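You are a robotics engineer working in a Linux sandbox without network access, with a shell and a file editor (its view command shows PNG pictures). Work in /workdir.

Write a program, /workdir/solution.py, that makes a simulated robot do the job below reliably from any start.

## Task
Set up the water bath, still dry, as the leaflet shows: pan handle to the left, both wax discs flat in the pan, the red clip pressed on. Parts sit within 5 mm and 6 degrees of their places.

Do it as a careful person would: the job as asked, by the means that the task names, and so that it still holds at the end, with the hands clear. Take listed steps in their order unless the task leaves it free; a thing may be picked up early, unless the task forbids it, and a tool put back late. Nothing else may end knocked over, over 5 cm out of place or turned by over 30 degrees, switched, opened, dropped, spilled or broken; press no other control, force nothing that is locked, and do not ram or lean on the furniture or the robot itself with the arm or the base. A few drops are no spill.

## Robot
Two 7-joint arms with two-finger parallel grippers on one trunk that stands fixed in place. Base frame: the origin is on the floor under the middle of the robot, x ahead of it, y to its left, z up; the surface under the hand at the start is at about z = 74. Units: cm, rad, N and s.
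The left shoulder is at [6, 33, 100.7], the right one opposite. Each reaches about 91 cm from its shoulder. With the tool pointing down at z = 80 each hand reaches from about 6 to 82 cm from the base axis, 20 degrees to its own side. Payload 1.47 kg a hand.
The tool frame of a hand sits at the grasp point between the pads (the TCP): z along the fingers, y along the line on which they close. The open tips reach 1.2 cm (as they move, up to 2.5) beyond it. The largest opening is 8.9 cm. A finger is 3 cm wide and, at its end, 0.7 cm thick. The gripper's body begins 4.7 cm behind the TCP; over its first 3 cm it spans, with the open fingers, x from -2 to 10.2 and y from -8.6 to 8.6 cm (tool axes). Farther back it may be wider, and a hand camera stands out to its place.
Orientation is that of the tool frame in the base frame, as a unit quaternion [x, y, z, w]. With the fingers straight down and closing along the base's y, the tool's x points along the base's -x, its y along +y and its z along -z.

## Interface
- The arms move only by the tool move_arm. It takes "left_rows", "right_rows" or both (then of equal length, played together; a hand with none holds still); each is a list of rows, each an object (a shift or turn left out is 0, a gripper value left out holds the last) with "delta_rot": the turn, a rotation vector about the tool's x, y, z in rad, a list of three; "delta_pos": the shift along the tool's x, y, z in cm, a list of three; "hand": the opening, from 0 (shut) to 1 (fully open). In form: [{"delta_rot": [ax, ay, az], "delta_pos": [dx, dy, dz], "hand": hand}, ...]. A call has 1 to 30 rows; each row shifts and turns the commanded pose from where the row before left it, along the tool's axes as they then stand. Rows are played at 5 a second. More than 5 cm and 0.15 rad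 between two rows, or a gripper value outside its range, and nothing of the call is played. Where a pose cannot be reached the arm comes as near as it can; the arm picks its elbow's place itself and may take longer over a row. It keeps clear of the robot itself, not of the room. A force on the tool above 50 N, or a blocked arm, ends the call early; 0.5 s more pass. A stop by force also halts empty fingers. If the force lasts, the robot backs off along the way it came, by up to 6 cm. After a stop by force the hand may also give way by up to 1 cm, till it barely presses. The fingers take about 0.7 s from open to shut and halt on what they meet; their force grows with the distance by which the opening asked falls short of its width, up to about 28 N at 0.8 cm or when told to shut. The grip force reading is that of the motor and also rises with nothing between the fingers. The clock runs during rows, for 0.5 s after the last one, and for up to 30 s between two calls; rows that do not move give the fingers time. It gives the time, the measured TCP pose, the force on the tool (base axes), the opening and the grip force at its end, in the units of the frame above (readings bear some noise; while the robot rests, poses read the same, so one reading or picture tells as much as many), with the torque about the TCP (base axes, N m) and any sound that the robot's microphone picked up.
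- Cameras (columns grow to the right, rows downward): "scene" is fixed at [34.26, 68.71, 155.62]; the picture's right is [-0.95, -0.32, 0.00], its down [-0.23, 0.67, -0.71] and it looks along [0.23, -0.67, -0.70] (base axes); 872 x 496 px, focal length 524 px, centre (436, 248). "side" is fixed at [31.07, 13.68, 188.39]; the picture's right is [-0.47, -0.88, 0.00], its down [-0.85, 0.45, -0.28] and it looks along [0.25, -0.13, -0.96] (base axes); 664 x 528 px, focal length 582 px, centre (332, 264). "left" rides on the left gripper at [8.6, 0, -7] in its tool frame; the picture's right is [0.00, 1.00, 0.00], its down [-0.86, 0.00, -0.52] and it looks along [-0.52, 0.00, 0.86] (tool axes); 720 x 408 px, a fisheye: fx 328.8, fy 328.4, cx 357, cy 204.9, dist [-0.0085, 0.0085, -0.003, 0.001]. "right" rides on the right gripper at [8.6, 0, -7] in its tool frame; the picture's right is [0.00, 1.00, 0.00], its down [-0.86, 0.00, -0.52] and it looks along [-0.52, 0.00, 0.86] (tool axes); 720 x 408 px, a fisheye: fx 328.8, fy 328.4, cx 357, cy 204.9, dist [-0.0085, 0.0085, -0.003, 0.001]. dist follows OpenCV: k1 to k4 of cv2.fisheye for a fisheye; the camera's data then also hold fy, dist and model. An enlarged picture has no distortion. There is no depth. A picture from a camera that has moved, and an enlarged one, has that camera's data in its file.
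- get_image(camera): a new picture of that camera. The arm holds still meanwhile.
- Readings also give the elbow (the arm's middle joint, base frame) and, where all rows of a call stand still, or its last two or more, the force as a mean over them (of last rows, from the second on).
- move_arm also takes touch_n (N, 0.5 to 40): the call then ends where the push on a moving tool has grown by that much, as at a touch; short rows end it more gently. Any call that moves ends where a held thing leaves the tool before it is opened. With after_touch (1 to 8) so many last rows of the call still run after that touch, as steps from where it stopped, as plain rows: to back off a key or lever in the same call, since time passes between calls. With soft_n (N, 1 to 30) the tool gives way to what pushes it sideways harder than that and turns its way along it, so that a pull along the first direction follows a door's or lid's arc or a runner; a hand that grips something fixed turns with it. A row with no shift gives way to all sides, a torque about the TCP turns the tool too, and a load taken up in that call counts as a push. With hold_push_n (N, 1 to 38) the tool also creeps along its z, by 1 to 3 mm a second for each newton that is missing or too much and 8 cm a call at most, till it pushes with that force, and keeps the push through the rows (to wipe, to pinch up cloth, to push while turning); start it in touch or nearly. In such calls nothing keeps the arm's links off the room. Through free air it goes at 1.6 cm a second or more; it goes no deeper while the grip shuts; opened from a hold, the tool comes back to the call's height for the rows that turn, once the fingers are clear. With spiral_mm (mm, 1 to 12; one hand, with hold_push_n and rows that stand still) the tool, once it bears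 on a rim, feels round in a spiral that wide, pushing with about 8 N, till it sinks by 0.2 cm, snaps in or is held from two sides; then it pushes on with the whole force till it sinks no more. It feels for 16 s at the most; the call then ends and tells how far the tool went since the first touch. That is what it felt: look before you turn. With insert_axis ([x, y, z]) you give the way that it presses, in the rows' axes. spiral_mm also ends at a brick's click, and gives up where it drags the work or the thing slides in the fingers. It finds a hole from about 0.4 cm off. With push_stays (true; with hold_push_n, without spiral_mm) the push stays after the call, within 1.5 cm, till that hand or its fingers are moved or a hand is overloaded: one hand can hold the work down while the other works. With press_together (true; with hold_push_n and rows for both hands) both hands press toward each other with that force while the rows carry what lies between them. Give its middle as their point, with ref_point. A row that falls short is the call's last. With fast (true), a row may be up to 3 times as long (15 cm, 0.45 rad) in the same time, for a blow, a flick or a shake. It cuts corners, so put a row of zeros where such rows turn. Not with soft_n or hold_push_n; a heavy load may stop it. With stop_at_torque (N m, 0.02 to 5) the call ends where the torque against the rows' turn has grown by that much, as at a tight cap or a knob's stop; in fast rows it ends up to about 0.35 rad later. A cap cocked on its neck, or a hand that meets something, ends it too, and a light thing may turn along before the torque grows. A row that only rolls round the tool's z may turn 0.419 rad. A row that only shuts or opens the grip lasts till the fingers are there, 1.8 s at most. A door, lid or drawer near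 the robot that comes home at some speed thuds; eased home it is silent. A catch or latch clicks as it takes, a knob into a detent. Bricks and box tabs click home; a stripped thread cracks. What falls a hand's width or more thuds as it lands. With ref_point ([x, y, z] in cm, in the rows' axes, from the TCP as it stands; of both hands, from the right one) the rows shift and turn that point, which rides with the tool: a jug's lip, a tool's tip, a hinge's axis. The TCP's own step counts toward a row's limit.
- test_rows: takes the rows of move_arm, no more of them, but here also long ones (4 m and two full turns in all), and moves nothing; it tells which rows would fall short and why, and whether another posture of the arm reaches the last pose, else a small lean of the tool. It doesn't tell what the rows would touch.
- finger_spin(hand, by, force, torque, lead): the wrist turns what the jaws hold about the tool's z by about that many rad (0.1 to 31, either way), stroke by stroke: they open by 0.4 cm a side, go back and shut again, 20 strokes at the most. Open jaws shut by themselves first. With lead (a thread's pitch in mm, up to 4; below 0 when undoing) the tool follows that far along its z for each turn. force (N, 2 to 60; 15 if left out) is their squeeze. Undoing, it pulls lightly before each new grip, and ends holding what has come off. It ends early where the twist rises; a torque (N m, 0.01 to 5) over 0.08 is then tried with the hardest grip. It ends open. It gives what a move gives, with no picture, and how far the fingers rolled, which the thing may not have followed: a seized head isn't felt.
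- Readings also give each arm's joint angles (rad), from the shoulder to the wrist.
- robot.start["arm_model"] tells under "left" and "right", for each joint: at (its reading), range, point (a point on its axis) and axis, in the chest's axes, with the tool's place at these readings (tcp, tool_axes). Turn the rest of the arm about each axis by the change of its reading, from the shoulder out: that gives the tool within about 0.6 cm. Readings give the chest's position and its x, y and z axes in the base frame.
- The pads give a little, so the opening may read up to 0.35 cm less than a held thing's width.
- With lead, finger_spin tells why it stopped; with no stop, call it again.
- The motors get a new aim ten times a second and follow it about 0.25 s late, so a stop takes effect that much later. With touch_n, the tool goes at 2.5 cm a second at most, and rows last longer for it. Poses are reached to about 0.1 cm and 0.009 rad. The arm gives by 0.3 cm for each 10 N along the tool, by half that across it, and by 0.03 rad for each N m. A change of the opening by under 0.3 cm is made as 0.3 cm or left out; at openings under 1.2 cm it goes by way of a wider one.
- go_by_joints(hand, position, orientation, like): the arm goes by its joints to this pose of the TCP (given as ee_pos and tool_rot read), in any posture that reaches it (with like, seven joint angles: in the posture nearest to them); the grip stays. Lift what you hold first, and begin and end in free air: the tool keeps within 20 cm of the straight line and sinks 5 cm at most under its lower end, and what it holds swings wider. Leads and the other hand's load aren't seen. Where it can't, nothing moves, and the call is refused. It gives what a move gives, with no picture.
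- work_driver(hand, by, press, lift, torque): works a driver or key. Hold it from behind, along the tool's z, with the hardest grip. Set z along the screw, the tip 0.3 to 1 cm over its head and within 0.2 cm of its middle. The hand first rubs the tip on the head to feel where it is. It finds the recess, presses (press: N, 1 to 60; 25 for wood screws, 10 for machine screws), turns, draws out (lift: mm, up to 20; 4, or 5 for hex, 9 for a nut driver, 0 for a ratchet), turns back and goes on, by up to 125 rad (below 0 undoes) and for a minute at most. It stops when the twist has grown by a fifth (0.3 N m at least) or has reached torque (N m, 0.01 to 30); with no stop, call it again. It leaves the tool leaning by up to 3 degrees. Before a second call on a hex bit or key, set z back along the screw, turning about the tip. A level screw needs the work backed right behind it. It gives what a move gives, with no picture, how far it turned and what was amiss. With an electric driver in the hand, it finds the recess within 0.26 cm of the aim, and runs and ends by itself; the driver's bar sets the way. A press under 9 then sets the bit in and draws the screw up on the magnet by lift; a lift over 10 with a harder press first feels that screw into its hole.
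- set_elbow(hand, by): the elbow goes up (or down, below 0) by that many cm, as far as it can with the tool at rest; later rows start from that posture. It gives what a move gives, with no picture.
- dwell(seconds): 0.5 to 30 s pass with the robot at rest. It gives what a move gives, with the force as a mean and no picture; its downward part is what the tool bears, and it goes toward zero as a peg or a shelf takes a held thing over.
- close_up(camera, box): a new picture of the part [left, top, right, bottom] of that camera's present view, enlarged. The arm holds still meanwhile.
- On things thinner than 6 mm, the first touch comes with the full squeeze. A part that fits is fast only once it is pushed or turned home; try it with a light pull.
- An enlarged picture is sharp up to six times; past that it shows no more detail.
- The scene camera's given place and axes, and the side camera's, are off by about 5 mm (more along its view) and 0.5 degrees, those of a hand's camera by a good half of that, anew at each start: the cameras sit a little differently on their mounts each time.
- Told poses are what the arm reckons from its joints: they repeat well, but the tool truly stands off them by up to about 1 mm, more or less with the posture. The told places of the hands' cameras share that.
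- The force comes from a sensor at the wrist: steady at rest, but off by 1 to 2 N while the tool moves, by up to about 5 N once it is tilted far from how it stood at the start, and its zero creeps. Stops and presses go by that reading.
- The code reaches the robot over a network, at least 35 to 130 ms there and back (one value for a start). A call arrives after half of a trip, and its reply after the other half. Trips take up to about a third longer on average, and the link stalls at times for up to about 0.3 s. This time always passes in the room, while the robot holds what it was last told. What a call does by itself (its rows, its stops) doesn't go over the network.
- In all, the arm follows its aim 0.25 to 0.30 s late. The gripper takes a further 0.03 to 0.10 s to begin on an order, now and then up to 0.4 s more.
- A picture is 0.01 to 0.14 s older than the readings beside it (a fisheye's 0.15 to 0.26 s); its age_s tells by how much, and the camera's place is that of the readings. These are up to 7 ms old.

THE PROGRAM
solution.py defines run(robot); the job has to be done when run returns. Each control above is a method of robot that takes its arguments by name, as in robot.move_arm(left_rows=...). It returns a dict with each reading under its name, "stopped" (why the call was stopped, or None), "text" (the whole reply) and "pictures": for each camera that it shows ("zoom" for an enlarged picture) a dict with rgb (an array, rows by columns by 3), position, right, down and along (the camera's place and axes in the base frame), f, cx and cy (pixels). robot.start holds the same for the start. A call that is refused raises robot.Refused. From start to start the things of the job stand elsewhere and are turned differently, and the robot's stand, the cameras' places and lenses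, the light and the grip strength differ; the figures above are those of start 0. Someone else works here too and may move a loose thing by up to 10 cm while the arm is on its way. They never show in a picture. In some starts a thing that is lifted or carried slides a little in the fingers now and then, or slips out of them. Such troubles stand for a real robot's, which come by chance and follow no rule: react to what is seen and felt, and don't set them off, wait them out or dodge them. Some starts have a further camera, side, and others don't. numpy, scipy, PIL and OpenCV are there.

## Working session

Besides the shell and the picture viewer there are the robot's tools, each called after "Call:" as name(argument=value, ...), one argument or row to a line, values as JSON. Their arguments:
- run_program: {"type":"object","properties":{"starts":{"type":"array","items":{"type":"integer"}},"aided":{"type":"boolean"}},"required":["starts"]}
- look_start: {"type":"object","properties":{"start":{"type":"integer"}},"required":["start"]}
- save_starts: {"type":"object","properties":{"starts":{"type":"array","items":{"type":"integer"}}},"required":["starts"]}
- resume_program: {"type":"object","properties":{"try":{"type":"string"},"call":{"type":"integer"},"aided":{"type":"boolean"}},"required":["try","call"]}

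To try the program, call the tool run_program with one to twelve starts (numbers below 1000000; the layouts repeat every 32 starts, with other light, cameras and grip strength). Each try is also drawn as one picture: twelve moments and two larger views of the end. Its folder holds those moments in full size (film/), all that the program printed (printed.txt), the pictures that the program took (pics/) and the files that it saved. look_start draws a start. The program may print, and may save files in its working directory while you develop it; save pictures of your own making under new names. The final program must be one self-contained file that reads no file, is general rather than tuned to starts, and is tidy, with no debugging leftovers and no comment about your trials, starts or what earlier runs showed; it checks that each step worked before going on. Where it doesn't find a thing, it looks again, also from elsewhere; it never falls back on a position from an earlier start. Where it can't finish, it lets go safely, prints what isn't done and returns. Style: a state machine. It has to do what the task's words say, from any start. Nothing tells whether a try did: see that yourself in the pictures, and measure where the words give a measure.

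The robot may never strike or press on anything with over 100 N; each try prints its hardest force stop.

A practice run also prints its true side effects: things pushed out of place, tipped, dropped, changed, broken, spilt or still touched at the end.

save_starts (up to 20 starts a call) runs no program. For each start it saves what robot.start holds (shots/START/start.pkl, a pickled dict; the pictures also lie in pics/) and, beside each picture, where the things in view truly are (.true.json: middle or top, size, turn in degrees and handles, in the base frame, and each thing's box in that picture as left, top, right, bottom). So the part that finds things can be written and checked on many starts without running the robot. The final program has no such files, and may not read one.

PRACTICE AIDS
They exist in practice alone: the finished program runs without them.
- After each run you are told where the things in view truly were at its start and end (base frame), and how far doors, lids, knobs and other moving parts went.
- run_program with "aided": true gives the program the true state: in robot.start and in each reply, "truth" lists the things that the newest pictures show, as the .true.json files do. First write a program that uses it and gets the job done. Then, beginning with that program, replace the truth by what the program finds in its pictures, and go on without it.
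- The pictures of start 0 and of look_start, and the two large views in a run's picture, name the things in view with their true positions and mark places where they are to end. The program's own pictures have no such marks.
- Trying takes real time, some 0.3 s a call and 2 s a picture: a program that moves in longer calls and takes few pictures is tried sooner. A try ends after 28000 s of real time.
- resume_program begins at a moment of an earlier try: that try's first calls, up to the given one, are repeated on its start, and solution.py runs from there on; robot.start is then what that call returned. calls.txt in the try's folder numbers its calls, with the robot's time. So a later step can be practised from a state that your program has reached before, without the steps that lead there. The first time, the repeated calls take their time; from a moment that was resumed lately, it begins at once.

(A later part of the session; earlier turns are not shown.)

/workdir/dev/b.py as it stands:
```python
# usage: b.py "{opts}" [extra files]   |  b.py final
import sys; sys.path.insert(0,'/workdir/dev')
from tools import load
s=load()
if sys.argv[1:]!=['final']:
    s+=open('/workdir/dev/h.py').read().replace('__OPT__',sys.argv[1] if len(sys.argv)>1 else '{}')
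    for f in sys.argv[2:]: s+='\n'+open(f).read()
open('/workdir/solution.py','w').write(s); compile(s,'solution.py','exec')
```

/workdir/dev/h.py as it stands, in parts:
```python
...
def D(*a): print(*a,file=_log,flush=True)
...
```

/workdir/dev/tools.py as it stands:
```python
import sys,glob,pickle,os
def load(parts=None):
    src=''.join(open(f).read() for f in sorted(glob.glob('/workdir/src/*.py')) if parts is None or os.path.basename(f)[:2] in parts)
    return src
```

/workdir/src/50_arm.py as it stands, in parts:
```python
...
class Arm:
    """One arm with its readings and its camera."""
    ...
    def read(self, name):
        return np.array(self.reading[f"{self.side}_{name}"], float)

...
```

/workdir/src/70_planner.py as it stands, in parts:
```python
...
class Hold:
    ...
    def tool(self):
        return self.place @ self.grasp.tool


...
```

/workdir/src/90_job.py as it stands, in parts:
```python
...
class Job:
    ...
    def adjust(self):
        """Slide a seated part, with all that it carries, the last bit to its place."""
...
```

```bash
cd /workdir; sed -n '/CHECK clip/,/SET_DOWN clip/p' runs/030_start1/dev.txt | head -32 | cut -c1-180; echo ...; sed -n '/^#2[5-9][0-9] .*CHECK pan/,/CHECK lower/p' runs/030_start1/dev.txt | grep -v CHOOSE | cut -c1-180 | head -50
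```

```text
#61 t133 w119 cpu37 CHECK clip
  #68 inspect clip 0.88 [0.9  0.86] 335 d [ 0.07  0.04 -0.02 -0.    0.    0.52] at [74.79 -9.88 75.31] tilt 0.0 hd 177.2
#68 t146 w127 cpu37 PLAN clip
  plan False 3.9 r w3.28 g4.9 c1.7 sl30 at[74.79 -9.81 78.8 ] cam87 -> r w3.28 g4.0 c0.1 sl30 at[50.1  -4.18 78.54] cam-45
#68 t146 w128 cpu39 PICK clip
  #73 glance clip 0.91 [0.91] 133 d [ 0.04  0.03 -0.    0.    0.    0.11] at [74.83 -9.84 75.31] tilt 0.0 hd 177.3
  !! Lost('the fingers missed the clip') [(array([-0.05,  0.97,  0.35,  1.09,  0.26,  1.02, -1.51]), array([ 74.69, -12.77,  83.99]))]
#79 t171 w141 cpu39 RECOVER clip
#80 t174 w143 cpu39 SURVEY clip
  leaf True cal [(np.True_, array([-0.11, -0.21, -0.1 ,  0.21, -0.12,  0.07])), (np.True_, array([-0.21,  0.3 ,  0.16, -0.03, -0.19,  0.15]))] []
#99 t200 w168 cpu48 REVIEW clip
#99 t200 w168 cpu48 CHOOSE clip
#99 t200 w173 cpu52 CHECK thermometer
  #106 inspect thermometer 0.8 [0.78 0.82] 336 d [ 0.08  0.07  0.06  0.16 -0.03  0.  ] at [73.04 14.77 77.32] tilt 90.7 hd 0.6
#106 t227 w189 cpu53 PLAN thermometer
#106 t227 w192 cpu56 CHOOSE thermometer
#106 t227 w192 cpu56 CHECK pot
  #113 inspect pot 0.81 [0.77 0.86] 411 d [ 0.05  0.06 -0.09 -0.   -0.    0.16] at [73.25 42.06 75.23] tilt 0.0 hd 148.2
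#113 t242 w202 cpu56 PLAN pot
  plan True 0.0 l w0.44 g2.0 c0.0 sl0 at[67.35 45.72 80.94] cam58 -> l w0.44 g1.1 c0.0 sl1 at[62.91 14.79 86.82] cam0
#113 t242 w202 cpu57 PICK pot
  #116 glance pot 0.79 [0.79] 182 d [-0.03 -0.01  0.   -0.   -0.   -0.01] at [73.22 42.05 75.23] tilt 0.0 hd 148.2
  #123 measure_grip pot 0.78 [0.78] 152 d [-0.02 -0.06  0.07 -0.36 -0.2  -0.43] at [73.27 41.93 79.64] tilt 0.4 hd 147.7
#123 t256 w214 cpu57 CARRY pot
  #127 measure_grip pot 0.75 [0.75] 152 d [-0.01  0.    0.01 -0.11 -0.04 -0.03] at [63.06  7.86 83.04] tilt 0.8 hd 90.4
  #129 glance warmer 0.84 [0.84] 55 d [-0.08  0.02  0.    0.   -0.   -0.  ] at [63.01  7.94 75.31] tilt 0.9 hd -89.9
#130 t264 w223 cpu58 PLACE pot
   #131 move_arm stop: stopped in row 21 (left hand): touch [] [ 0.   0.1 -1.3]
#134 t272 w231 cpu58 CHECK pot
  #140 inspect pot 0.86 [0.89 0.83] 408 d [ 0.04 -0.18 -0.04 -0.76  0.54  0.37] at [62.99  7.72 81.03] tilt 0.5 hd 90.6
  err [ 0.18  0.06 -0.04] [0.19 1.21]
#140 t281 w238 cpu58 CHOOSE pot
...
#262 t506 w433 cpu71 CHECK pan
  #268 inspect pan 0.66 [0.7  0.62] 882 d [-0.1  -0.12  0.03 -0.61  0.98  1.06] at [63.46  8.09 83.13] tilt 0.0 hd -88.9
  err [-0.22  0.41  0.02] [0.47 1.36]
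#268 t516 w439 cpu72 ADJUST pan
  #271 glance pan 0.73 [0.73] 343 d [-0.01  0.   -0.   -0.   -0.   -0.  ] at [63.45  8.09 83.13] tilt 0.0 hd -88.9
#278 t532 w459 cpu72 REVIEW pan
  #284 inspect collar 0.76 [0.76 0.77] 310 d [ 0.35  0.19  0.01 -0.69  0.52  0.84] at [63.33  7.94 86.41] tilt 0.9 hd -88.8
  #291 inspect pan 0.69 [0.68 0.69] 868 d [ 0.01  0.11 -0.38  0.3   0.9  -4.5 ] at [63.13  7.9  83.19] tilt 0.0 hd -94.5
#291 t553 w474 cpu73 ADJUST collar
#291 t553 w475 cpu74 ADJUST pan
  #294 glance pan 0.68 [0.68] 436 d [ 0.05 -0.08 -0.   -0.   -0.   -0.  ] at [63.17  7.82 83.19] tilt 0.0 hd -94.5
#301 t572 w497 cpu75 REVIEW pan
  #308 inspect collar 0.69 [0.77 0.62] 313 d [ 0.02 -0.19  0.03  0.7  -0.52 -0.43] at [63.35  7.75 86.44] tilt 0.0 hd -89.2
  #314 inspect pan 0.63 [0.6  0.66] 872 d [ 0.1  -0.49 -0.58 -0.86  1.09 -2.17] at [63.35  7.5  83.19] tilt 0.0 hd -92.3
#314 t594 w512 cpu76 ADJUST pan
  #317 glance pan 0.67 [0.67] 354 d [ 0.06  0.02 -0.    0.   -0.   -0.  ] at [63.41  7.52 83.19] tilt 0.0 hd -92.3
#324 t612 w529 cpu76 REVIEW pan
  #330 inspect collar 0.69 [0.68 0.7 ] 317 d [-0.03 -0.08 -0.01 -0.   -0.    0.15] at [63.32  7.66 86.43] tilt 0.0 hd -89.1
  #338 inspect pan 0.69 [0.76 0.62] 875 d [ 0.09  0.04 -0.65  0.32  0.75 -2.83] at [63.22  7.66 83.19] tilt 0.0 hd -92.6
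#338 t629 w542 cpu78 CHECK lower wax disc
```

```bash
cd /workdir; sed -n '/^#404/,$p' runs/030_start1/dev.txt | grep -v CHOOSE | cut -c1-180 | head -70
```

```text
#404 t749 w645 cpu91 ADJUST upper wax disc
#404 t749 w647 cpu92 CHECK clip
  #411 inspect clip 0.82 [0.83 0.81] 414 d [ 0.02  0.08 -0.05 -0.39  1.67 -0.26] at [ 67.5  -11.45  75.27] tilt 27.2 hd -172.7
#411 t766 w657 cpu92 PLAN clip
  plan True 0.7 r w2.36 g4.0 c0.0 sl3 at[ 68.24 -11.35  78.73] cam7 -> r w2.36 g3.1 c0.1 sl30 at[62.98  3.11 95.27] cam87
#411 t766 w657 cpu93 PICK clip
  #414 glance clip 0.89 [0.89] 133 d [ 0.03 -0.   -0.   -0.    0.    0.43] at [ 67.52 -11.45  75.27] tilt 27.2 hd -172.3
  #421 measure_grip clip 0.85 [0.85] 128 d [ 0.16 -0.   -0.19 -0.04  1.26 -0.12] at [ 67.23 -11.54  79.68] tilt 28.4 hd -172.4
#421 t782 w671 cpu93 CARRY clip
  #425 measure_grip clip 0.91 [0.91] 128 d [-0.01  0.    0.01  0.04 -0.06 -0.04] at [63.16  4.   95.17] tilt 0.3 hd -92.9
  #427 glance pan 0.63 [0.63] 338 d [ 0.02 -0.02 -0.    0.   -0.    0.  ] at [63.21  7.67 83.19] tilt 0.0 hd -92.6
#428 t790 w684 cpu94 PLACE clip
   #429 move_arm stop: stopped in row 19 (right hand): touch [] [-0.8 -0.3 -0.2]
   #432 move_arm stop: stopped in row 7 (right hand): touch [] [-0.6 -0.3 -0.4]
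   #435 move_arm stop: stopped in row 6 (right hand): touch [] [-0.6 -0.5  0.2]
   #438 move_arm stop: stopped in row 6 (right hand): touch [] [-0.3  0.2  0.1]
   #441 move_arm stop: stopped in row 8 (right hand): touch [] [-0.7 -0.2  0. ]
   #444 move_arm stop: stopped in row 8 (right hand): touch [] [-0.5 -0.2  0.1]
   #447 move_arm stop: stopped in row 9 (right hand): touch [] [-0.5  0.  -0.6]
   #450 move_arm stop: stopped in row 6 (right hand): touch [] [-0.5 -0.3  0. ]
   #453 move_arm stop: stopped in row 9 (right hand): touch [] [-0.5 -0.1 -0.1]
   #456 move_arm stop: stopped in row 7 (right hand): touch [] [-0.5  0.  -0.1]
   #459 move_arm stop: stopped in row 8 (right hand): touch [] [-0.4 -0.5  0.2]
   #462 move_arm stop: stopped in row 6 (right hand): touch [] [-0.1 -0.1 -0.1]
   #465 move_arm stop: stopped in row 9 (right hand): touch [] [-0.2 -0.1  0.3]
   #468 move_arm stop: stopped in row 8 (right hand): touch [] [-0.3 -0.1 -0.1]
   #471 move_arm stop: stopped in row 7 (right hand): touch [] [-0.2 -0.2  0.2]
   #474 move_arm stop: stopped in row 19 (right hand): touch [] [-0.3  0.   0.2]
#477 t854 w805 cpu94 CHECK clip
  #485 inspect clip 0.9 [0.91 0.88] 334 d [ 0.04 -0.06  0.02 -3.07 -1.5   0.06] at [62.87  3.92 91.86] tilt 2.8 hd -92.5
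  err [ 0.09 -0.17  0.02] [0.2  2.83]
#485 t863 w811 cpu95 PRESS clip
  !! Trouble('the clip did not snap on') [(array([ 0.37,  0.65,  0.2 ,  1.06, -0.12,  1.45, -1.07]), array([62.82,  2.96, 98.95]))]
#490 t878 w822 cpu95 RECOVER clip
#491 t879 w823 cpu95 SURVEY clip
  leaf True cal [(np.True_, array([-0.11, -0.21, -0.1 ,  0.21, -0.12,  0.07])), (np.True_, array([-0.21,  0.3 ,  0.16, -0.03, -0.19,  0.15]))] ['clip']
#530 t945 w890 cpu119 REVIEW clip
  #537 inspect collar 0.74 [0.72 0.76] 312 d [-0.01  0.01 -0.    0.   -0.   -0.13] at [63.31  7.68 86.43] tilt 0.0 hd -89.2
  #543 inspect pan 0.6 [0.64 0.56] 848 d [-0.06 -0.08 -0.04 -0.    0.   -1.47] at [63.15  7.59 83.16] tilt 0.0 hd -94.0
  #550 inspect upper wax disc 0.78 [0.89 0.67] 248 d [-0.07 -0.07 -0.06  0.   -0.    0.  ] at [62.98  7.49 85.14] tilt 0.0 hd 135.0
  !! Lost('the clip is not in sight') [(array([-0.06,  0.47,  0.49,  1.42,  0.08,  1.19, -1.22]), array([ 63.06,   8.  , 100.43]))]
#550 t985 w917 cpu121 RECOVER clip
#551 t986 w918 cpu121 SURVEY clip
  leaf True cal [(np.True_, array([-0.11, -0.21, -0.1 ,  0.21, -0.12,  0.07])), (np.True_, array([-0.21,  0.3 ,  0.16, -0.03, -0.19,  0.15]))] ['clip']
#591 t1054 w980 cpu142 REVIEW clip
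  #598 inspect collar 0.71 [0.68 0.74] 313 d [0.01 0.01 0.   0.   0.   0.08] at [63.31  7.68 86.43] tilt 0.0 hd -89.1
  #604 inspect pan 0.57 [0.62 0.53] 848 d [ 0.    0.01  0.03  0.   -0.   -0.  ] at [63.16  7.6  83.19] tilt 0.0 hd -94.0
  #611 inspect upper wax disc 0.72 [0.84 0.6 ] 247 d [ 0.01 -0.    0.07  0.   -0.    0.  ] at [62.99  7.49 85.21] tilt 0.0 hd 135.0
  !! Lost('the clip is not in sight') [(array([-0.15,  0.49,  0.61,  1.43,  0.02,  1.17, -1.19]), array([ 62.98,   7.93, 100.37]))]
#611 t1094 w1009 cpu144 FINISH clip
  * FINAL pot:0.22/1.0 tri:0.21/2.4 col:0.41/1.2 pan:0.24/4.3 low:0.07/0.9 upp:0.29/0.9 cli:NO the:NO
end #613 t1098 w1012
```

```bash
cd /workdir; sed -n '/^#2[2-4][0-9] .*PLAN pan/,/^#268/p' runs/030_start1/dev.txt | cut -c1-180; awk '($1>=254 && $1<=262) || ($1>=269 && $1<=279) || ($1>=485 && $1<=491)' runs/030_start1/joints.txt | cut -d' ' -f1-16,20-24; grep -m3 'inspect warmer' runs/030_start*/dev.txt | cut -c1-190
```

```text
#239 t460 w386 cpu67 PLAN pan
  plan True 0.5 l w0.65 g2.2 c0.5 sl0 at[ 49.59 -19.13  83.63] cam-135 -> l w0.65 g1.4 c0.1 sl1 at[59.95 10.75 91.31] cam-135
#239 t460 w387 cpu69 PICK pan
  #244 glance pan 0.64 [0.64] 361 d [-0.08  0.02 -0.    0.    0.    0.06] at [ 52.47 -22.06  75.4 ] tilt 0.0 hd -89.9
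  #251 measure_grip pan 0.61 [0.61] 302 d [-0.09  0.   -0.03  3.08 -0.64  3.51] at [ 52.6  -21.49  79.4 ] tilt 3.1 hd -86.4
#251 t483 w404 cpu70 CARRY pan
  #254 measure_grip pan 0.65 [0.65] 296 d [-0.13 -0.04  0.13  0.72 -0.15  0.97] at [63.28  8.01 89.29] tilt 1.0 hd -89.2
  #256 glance collar 0.81 [0.81] 140 d [ 0.04  0.02 -0.    0.    0.   -0.  ] at [62.98  7.76 86.4 ] tilt 0.0 hd -89.6
#257 t491 w414 cpu71 PLACE pan
   #259 move_arm stop: stopped in row 19 (left hand): touch [] [ 0.2  0.8 -0.1]
#262 t506 w433 cpu71 CHECK pan
  #268 inspect pan 0.66 [0.7  0.62] 882 d [-0.1  -0.12  0.03 -0.61  0.98  1.06] at [63.46  8.09 83.13] tilt 0.0 hd -88.9
  err [-0.22  0.41  0.02] [0.47 1.36]
#268 t516 w439 cpu72 CHOOSE pan
257 left 60.43 11.02 97.4 -0.346 0.937 -0.026 0.029 0.361 0.33 0.028 1.614 -0.012 1.117 -2.044 0.68 0.4 0.3 -1.0
258 left 60.56 11.09 93.56 -0.346 0.937 -0.026 0.029 0.356 0.361 0.031 1.682 -0.014 1.021 -2.042 0.68 0.4 0.2 -1.1
259 left 60.66 11.19 91.28 -0.346 0.937 -0.026 0.029 0.351 0.384 0.033 1.716 -0.016 0.962 -2.044 0.68 0.2 0.8 -0.1
260 left 60.66 11.19 91.28 -0.346 0.937 -0.026 0.029 0.351 0.384 0.033 1.716 -0.016 0.962 -2.044 0.68 0.2 0.9 0.2
261 left 60.66 11.19 91.28 -0.346 0.937 -0.026 0.029 0.351 0.384 0.033 1.716 -0.016 0.962 -2.044 1.33 0.2 0.5 0.3
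262 left 60.17 11.35 97.27 -0.346 0.937 -0.027 0.03 0.344 0.318 0.042 1.637 -0.016 1.108 -2.044 1.33 0.1 0.5 0.3
269 left 66.99 10.19 97.4 0.871 -0.491 0.001 -0.003 0.414 0.675 -0.091 1.07 0.054 1.396 -0.693 1.4 0.7 0.4 0.2
272 left 66.98 10.2 97.36 0.872 -0.49 0.001 -0.002 0.414 0.672 -0.091 1.075 0.054 1.393 -0.693 1.4 0.1 0.5 0.5
273 left 66.96 10.15 92.17 0.871 -0.491 0.001 -0.002 0.445 0.682 -0.133 1.211 0.084 1.251 -0.71 1.4 0.4 0.6 0.7
274 left 66.98 10.16 91.38 0.872 -0.49 0.001 -0.002 0.445 0.686 -0.131 1.227 0.084 1.23 -0.71 1.4 0.1 0.4 0.6
275 left 66.92 10.05 91.69 0.871 -0.492 0.001 0.004 0.438 0.689 -0.126 1.213 0.094 1.246 -0.717 0.68 -2.1 -0.4 4.3
276 left 66.6 9.91 91.84 0.866 -0.5 0.008 -0.002 0.45 0.658 -0.127 1.264 0.08 1.208 -0.724 0.68 1.6 0.7 5.7
277 left 66.56 9.92 91.83 0.866 -0.5 0.007 0.0 0.447 0.658 -0.124 1.262 0.084 1.211 -0.726 1.33 0.4 0.4 0.4
278 left 66.49 9.89 97.41 0.866 -0.499 0.007 -0.007 0.447 0.641 -0.124 1.133 0.065 1.356 -0.712 1.33 0.6 0.4 0.7
279 left 62.72 8.05 102.67 0.855 -0.493 0.138 0.079 0.398 0.295 -0.058 1.58 0.257 1.035 -0.808 8.88 0.3 0.5 0.6
486 right 56.01 -49.97 111.23 1.0 0.0 -0.001 0.003 -0.429 0.199 0.122 1.381 -0.03 1.564 -0.309 8.88 -0.5 0.1 -0.3
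487 left 62.83 2.93 99.68 -0.689 0.725 0.0 0.0 0.368 0.648 0.201 1.058 -0.122 1.447 -1.077 0.0 0.8 -0.1 0.2
488 left 62.78 3.0 97.6 -0.69 0.724 0.0 0.0 0.363 0.639 0.201 1.131 -0.122 1.384 -1.072 0.0 0.2 0.0 -0.1
489 left 62.8 2.95 96.48 -0.69 0.724 0.0 0.0 0.36 0.639 0.201 1.162 -0.122 1.351 -1.07 0.0 0.1 0.1 1.4
490 left 62.81 3.01 99.58 -0.69 0.724 0.0 0.0 0.367 0.648 0.202 1.061 -0.122 1.445 -1.075 0.0 0.0 0.0 -0.1
491 left 62.82 3.02 99.6 -0.69 0.724 0.0 0.0 0.367 0.648 0.202 1.061 -0.122 1.445 -1.075 0.0 0.0 0.1 0.1
runs/030_start0/dev.txt:  #35 inspect warmer 0.7 [0.69 0.72] 403 d [-0.02  0.04  0.1  -0.   -0.    0.01] at [62.98 -6.99 75.3 ] tilt 0.0 hd -90.0
runs/030_start1/dev.txt:  #37 inspect warmer 0.76 [0.82 0.7 ] 399 d [ 0.09  0.09 -0.02  0.33 -0.86  0.12] at [63.09  7.92 75.31] tilt 0.9 hd -89.9
runs/030_start3/dev.txt:  #35 inspect warmer 0.59 [0.63 0.56] 404 d [-0.03  0.18 -0.1  -0.   -0.    0.19] at [62.96  3.16 75.38] tilt 0.0 hd -90.0
```

```bash
cd /workdir; cat > dev/x3.py <<'E'
def experiment(job):
    w=job.worker; part=job.part
    play=Arm.play
    def p(a,rows,**o):
        r=play(a,rows,**o); D('--',ROBOT.n,len(rows),[l for l in a.reading['text'].split('\n') if not l.startswith(('left_','right_','chest','clock'))],a.tool[:3,3],a.aim[:3,3],a.read('contact_force')); return r
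    Arm.play=p
    job.adjust(); D(list(w.arm.reading))
E
python3 dev/b.py "{'resume':'/workdir/runs/030_start1/s268_ADJUST.pkl'}" dev/x3.py
```

```text
(no output)
```

Call:
resume_program(
  try="030_start1",
  call=268,
)

```text
start 1: the program ran to its end; ended at 532 s after 10 calls; force stops 0; side effects: none; picture: runs/034_start1/film.png
truly, at the start (base frame, cm): enamel pot middle [73.2, 42.2, 78.3], turned 148.0 degrees; trivet middle [51.7, 42.1, 76.1], turned 29.0 degrees; steam collar middle [73.2, -27.1, 76.7], turned -65.0 degrees; melting pan middle [52.5, -17.2, 80.4], turned -90.0 degrees; wax disc middle [55.7, 24.9, 76.1], turned -4.0 degrees; wax disc middle [63.0, 22.5, 76.1], turned -90.0 degrees; dial thermometer middle [74.0, 17.9, 77.2], turned -12.0 degrees; thermometer clip middle [74.7, -9.8, 76.4], turned 177.0 degrees; wax warmer middle [62.4, 8.0, 78.2], turned -90.0 degrees; yellow work board middle [62.0, 8.0, 76.9], turned -90.0 degrees
truly, at the end (base frame, cm): enamel pot middle [63.1, 7.9, 84.1], turned 90.0 degrees; trivet middle [64.4, 8.6, 82.3], turned 28.0 degrees; steam collar middle [63.3, 8.0, 87.8], turned -89.0 degrees; melting pan middle [63.6, 12.7, 88.2], turned -95.0 degrees; wax disc middle [55.7, 24.9, 76.1], turned -4.0 degrees; wax disc middle [66.0, 27.8, 76.1], turned 135.0 degrees; dial thermometer middle [73.6, 18.0, 77.2], turned -12.0 degrees; thermometer clip middle [67.9, -11.3, 76.2], turned -172.0 degrees; wax warmer middle [62.4, 8.0, 78.2], turned -90.0 degrees; yellow work board middle [62.0, 8.0, 76.9], turned -90.0 degrees; water bath leaflet middle [91.2, 6.2, 87.3], turned -88.0 degrees
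```

```bash
cd /workdir; cat runs/034*/dev.txt | cut -c1-420
```

```text
#268 t0 w0 cpu1 ADJUST pan
-- 269 4 ["left joints allow a turn about the tool's z of: [2.443, -4.014]"] [66.98 10.22 97.3 ] [ 63.78  12.46 107.25] [ 0.5  0.5 -0.2]
  #271 glance pan 0.72 [0.72] 343 d [-0. -0. -0.  0. -0. -0.] at [63.45  8.09 83.13] tilt 0.0 hd -88.9
-- 272 1 ["left joints allow a turn about the tool's z of: [2.443, -4.014]"] [66.98 10.22 97.36] [67.03 10.25 97.36] [0.4 0.6 0.5]
-- 273 13 ["left joints allow a turn about the tool's z of: [2.618, -4.014]"] [66.98 10.19 92.16] [67.02 10.24 97.36] [0.2 0.4 0.4]
-- 274 7 ["left joints allow a turn about the tool's z of: [2.618, -4.014]"] [66.95 10.18 91.41] [67.02 10.24 92.16] [0.2 0.5 0.7]
-- 275 1 ["left joints allow a turn about the tool's z of: [2.618, -4.014]"] [66.93 10.07 91.75] [67.02 10.24 91.36] [-1.1 -0.3  4.5]
-- 276 10 ["left joints allow a turn about the tool's z of: [2.618, -4.014]"] [66.63  9.89 91.87] [67.02 10.24 91.36] [1.7 1.3 6.5]
-- 277 1 ["left joints allow a turn about the tool's z of: [2.618, -4.014]"] [66.59  9.87 91.86] [66.53  9.91 91.36] [0.5 0.5 0.6]
-- 278 6 ["left joints allow a turn about the tool's z of: [2.443, -4.014]"] [66.49  9.89 97.41] [66.53  9.91 91.36] [0.3 0.5 0.3]
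['stopped', 'text', 'clock', 'left_ee_pos', 'left_tool_rot', 'left_contact_force', 'left_wrist_torque', 'left_finger_gap', 'left_grip_force', 'left_joint angles', 'left_elbow', 'right_ee_pos', 'right_tool_rot', 'right_contact_force', 'right_wrist_torque', 'right_finger_gap', 'right_grip_force', 'right_joint angles', 'right_elbow', "left joints allow a turn about the tool's z of", 'chest position', 'chest axes', 'pict
end #278 t532 w20
```

```bash
cd /workdir; awk '($1>=294 && $1<=302) || ($1>=317 && $1<=325) || ($1>=345 && $1<=365) || ($1>=379 && $1<=398)' runs/030_start1/joints.txt | cut -d' ' -f1-5,20-24 | column -c 200; grep -n 'plan ' runs/030_start1/dev.txt | tail -4 | cut -c1-160
```

```text
89:  plan True 0.5 l w0.65 g2.2 c0.5 sl0 at[ 49.59 -19.13  83.63] cam-135 -> l w0.65 g1.4 c0.1 sl1 at[59.95 10.75 91.31] cam-135
125:  plan True 0.4 l w5.18 g6.8 c0.0 sl0 at[55.75 24.77 77.96] cam90 -> l w5.18 g5.9 c0.4 sl1 at[63.07  7.78 93.49] cam-30
141:  plan True 0.3 l w5.18 g6.8 c0.0 sl4 at[66.19 27.76 78.12] cam23 -> l w5.18 g5.9 c0.3 sl3 at[63.14  7.74 93.58] cam-22
158:  plan True 0.7 r w2.36 g4.0 c0.0 sl3 at[ 68.24 -11.35  78.73] cam7 -> r w2.36 g3.1 c0.1 sl30 at[62.98  3.11 95.27] cam87bash: column: command not found
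```

```bash
cd /workdir; awk '($1>=294 && $1<=302) || ($1>=317 && $1<=325) || ($1>=345 && $1<=365) || ($1>=379 && $1<=398)' runs/030_start1/joints.txt | cut -d' ' -f1,3-5,20-24 | paste - - 
```

```text
295 64.94 4.06 99.02 1.36 0.2 0.6 0.7	296 64.9 4.01 92.4 1.36 0.4 0.6 0.6
297 64.94 4.03 91.61 1.36 0.1 0.6 0.3	298 64.97 4.06 91.93 0.68 0.5 0.6 4.7
299 65.17 4.25 91.98 0.68 0.8 0.7 5.7	300 65.14 4.25 91.99 1.33 0.0 0.3 0.3
301 65.01 4.27 99.19 1.33 -0.2 0.3 0.4	302 63.25 12.18 102.16 8.88 0.0 0.3 0.4
318 66.91 9.33 97.67 1.36 0.1 0.3 0.2	319 66.97 9.33 92.42 1.36 -0.2 0.5 0.5
320 67.0 9.31 91.69 1.36 0.1 0.4 0.5	321 66.9 9.27 91.95 0.72 -1.4 1.0 4.1
322 66.62 9.76 92.11 0.68 0.2 -0.8 5.5	323 66.61 9.78 92.12 1.33 0.1 0.5 0.2
324 66.55 9.86 97.79 1.33 0.1 0.2 0.0	325 62.95 8.0 102.98 8.88 0.1 0.3 0.5
345 55.75 24.69 82.76 6.8 0.2 0.5 0.4	349 55.72 24.7 82.75 6.8 0.3 0.5 0.2
350 55.71 24.7 79.05 6.8 0.1 0.6 0.3	351 55.74 24.71 78.29 6.8 0.0 0.7 0.4
352 55.74 24.7 78.31 5.16 0.1 0.7 1.0	353 55.72 24.75 82.73 5.16 0.6 0.1 -0.1
356 62.81 7.82 98.68 5.16 -0.5 1.0 0.4	357 62.85 7.75 97.21 5.16 0.0 0.2 0.6
362 62.84 7.78 97.19 5.16 0.1 0.4 0.1	363 62.91 7.81 94.32 5.16 0.5 0.3 -0.1
364 62.9 7.81 94.3 5.84 0.4 0.4 0.3	365 62.78 7.83 98.8 5.84 0.1 0.6 0.0
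379 66.64 27.88 86.08 6.76 0.4 0.4 0.2	382 66.65 27.91 86.11 6.76 0.3 0.4 0.2
383 66.22 27.72 79.35 6.76 0.5 0.2 0.0	384 66.11 27.69 78.63 6.76 0.5 0.2 0.1
385 66.13 27.69 78.68 5.2 0.0 0.2 0.2	386 66.6 27.92 86.15 5.2 -0.1 0.5 -0.3
389 63.14 7.81 97.89 5.2 0.0 0.6 -0.3	394 63.11 7.76 97.86 5.2 0.1 0.4 0.0
395 63.15 7.78 94.92 5.2 0.2 0.2 -0.2	396 63.15 7.76 95.04 5.84 0.0 0.2 0.2
397 63.37 7.61 99.48 5.84 0.3 0.3 0.1	398 63.08 8.28 101.14 8.84 0.2 0.1 0.1
```

```bash
cd /workdir; awk '($1>=69 && $1<=81)' runs/030_start1/joints.txt | cut -d' ' -f1,3-5,20-24 | paste - - ; grep -c set_elbow runs/030_start*/calls.txt; grep set_elbow runs/030_start1/calls.txt | head -20 | tr '\n' ' '; grep -A12 'PLAN clip' runs/030_start0/dev.txt | head -24 | cut -c1-170; grep -B1 -A8 '^#225' runs/030_start3/dev.txt | cut -c1-170
```

```text
69 55.91 49.91 111.03 8.88 0.0 0.0 0.2	70 55.98 50.03 110.99 8.88 0.2 0.0 0.1
71 74.64 -12.89 84.1 4.84 0.0 0.1 -0.2	74 74.72 -12.79 83.98 4.84 -0.3 -0.1 -0.3
75 74.84 -10.23 79.54 4.84 -0.2 -0.2 -0.4	76 74.87 -9.83 78.83 4.84 0.0 0.0 -0.1
77 74.87 -9.83 78.84 2.24 -0.1 0.1 -0.2	78 74.88 -9.83 78.84 4.84 0.0 0.0 -0.2
79 74.69 -12.83 84.05 4.84 0.0 -0.1 -0.1	80 74.69 -12.94 94.12 4.84 0.0 0.2 -0.5
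81 61.13 -40.19 115.01 8.84 0.1 0.1 -0.4	
runs/030_start0/calls.txt:4
runs/030_start1/calls.txt:23
runs/030_start2/calls.txt:0
runs/030_start3/calls.txt:20
31 47.4 s set_elbow 35 57.1 s set_elbow 57 125.4 s set_elbow 66 144.4 s set_elbow 108 233.7 s set_elbow 125 260.1 s set_elbow 172 342.2 s set_elbow 189 370.5 s set_elbow 193 374.0 s set_elbow 242 472.8 s set_elbow 303 577.4 s set_elbow 332 623.7 s set_elbow 336 628.4 s set_elbow 346 648.4 s set_elbow 370 690.4 s set_elbow 399 740.9 s set_elbow 423 786.3 s set_elbow 479 857.3 s set_elbow 483 861.8 s set_elbow 506 900.8 s set_elbow #41 t64 w59 cpu14 PLAN clip
  plan False 2.4 r w3.28 g4.1 c0.7 sl10 at[ 62.46 -22.94  78.7 ] cam72 -> r w3.28 g4.0 c0.0 sl10 at[ 62.   -30.76  78.62] cam-90
#41 t64 w61 cpu15 PICK clip
  #45 glance clip 0.86 [0.86] 198 d [-0.01  0.02 -0.   -0.   -0.   -0.16] at [ 62.52 -22.7   75.39] tilt 0.0 hd -17.7
  #52 measure_grip clip 0.87 [0.87] 187 d [-0.08  0.04 -0.19  0.43  0.08 -0.79] at [ 62.79 -22.06  79.74] tilt 0.4 hd -18.2
#52 t82 w74 cpu16 SET_DOWN clip
   #56 move_arm stop: stopped in row 12 (right hand): touch [] [ 0.  -0.4  0.4]
#58 t100 w92 cpu16 CHOOSE clip
#58 t100 w92 cpu16 CHECK pot
  #65 inspect pot 0.84 [0.88 0.81] 412 d [ 0.01 -0.03  0.03  0.   -0.    0.17] at [67.88 27.95 75.24] tilt 0.0 hd 166.8
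#65 t115 w101 cpu17 PLAN pot
  plan True 0.0 l w0.44 g2.0 c0.0 sl0 at[61.12 29.53 80.96] cam77 -> l w0.44 g1.1 c0.0 sl0 at[62.98 -0.05 86.77] cam0
#65 t115 w102 cpu17 PICK pot
--
#312 t578 w495 cpu56 PLAN clip
  plan True 0.0 r w2.36 g4.0 c0.0 sl0 at[ 61.13 -31.22  78.4 ] cam0 -> r w2.36 g3.1 c0.0 sl0 at[ 62.93 -11.78  94.84] cam90
#312 t578 w495 cpu56 PICK clip
  #315 glance clip 0.87 [0.87] 206 d [-0.04  0.01 -0.   -0.    0.    0.12] at [ 62.05 -31.21  75.34] tilt 0.0 hd -179.6
  #322 measure_grip clip 0.91 [0.91] 160 d [-0.06 -0.   -0.31 -0.1   0.76  0.16] at [ 61.99 -31.36  79.81] tilt 0.7 hd -179.7
#322 t590 w507 cpu57 CARRY clip
  #325 measure_grip clip 0.8 [0.8] 159 d [ 0.    0.   -0.01  0.06  0.   -0.02] at [ 62.88 -10.89  95.26] tilt 0.0 hd -89.8
  #327 glance pan 0.69 [0.69] 312 d [ 0.04  0.01 -0.    0.    0.    0.  ] at [62.94 -7.14 83.14] tilt 0.0 hd -89.5
#328 t600 w520 cpu57 PLACE clip
   #329 move_arm stop: stopped in row 30 (right hand): touch [] [0.2 0.1 1.1]
  #225 inspect lower wax disc 0.8 [0.88 0.73] 232 d [-0.01  0.02 -0.2  -0.    0.    0.  ] at [52.3  16.77 75.28] tilt 0.0 hd -179.9
#225 t426 w353 cpu34 PLAN lower wax disc
  plan True 0.3 l w5.18 g6.8 c0.0 sl0 at[52.3  16.77 77.88] cam-90 -> l w5.18 g5.9 c0.3 sl0 at[62.92  3.03 93.42] cam45
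#225 t426 w355 cpu36 PICK lower wax disc
  #228 glance lower wax disc 0.13 [0.13] 127 d [0. 0. 0. 0. 0. 0.] at [52.3  16.77 75.28] tilt 0.0 hd -179.9
  !! Lost('the lower wax disc is not where it was') [(array([ 0.18,  0.28,  0.16,  2.14, -0.06,  0.73, -1.19]), array([52.3 , 16.77, 82.38]))]
#228 t434 w361 cpu36 RECOVER lower wax disc
#229 t437 w362 cpu36 SURVEY lower wax disc
  leaf True cal [(np.True_, array([ 0.12, -0.01,  0.16, -0.01, -0.17, -0.06])), (np.True_, array([ 0.  , -0.07, -0.21,  0.27,  0.08, -0.05]))] []
#248 t464 w400 cpu56 REVIEW lower wax disc
  #256 inspect collar 0.84 [0.87 0.81] 336 d [ 0.01 -0.09  0.09 -0.   -0.    0.2 ] at [62.8   3.   86.39] tilt 0.0 hd 89.8
  #263 inspect pan 0.67 [0.65 0.7 ] 827 d [ 0.01 -0.   -0.05  0.   -0.   -0.04] at [62.93  3.08 83.08] tilt 0.0 hd -90.6
```

```bash
cd /workdir; python3 - <<'E'
import cv2,glob,numpy as np
g=lambda p:cv2.imread(glob.glob(p)[0])
a=np.hstack([g('runs/030_start1/v068*.jpg'),g('runs/030_start1/v073*.jpg')]); b=np.hstack([g('runs/030_start1/v411*.jpg'),g('runs/030_start1/v425*.jpg')])
cv2.imwrite('tmp/a.png',np.vstack([a,b]))
E
```

```text
(no output)
```

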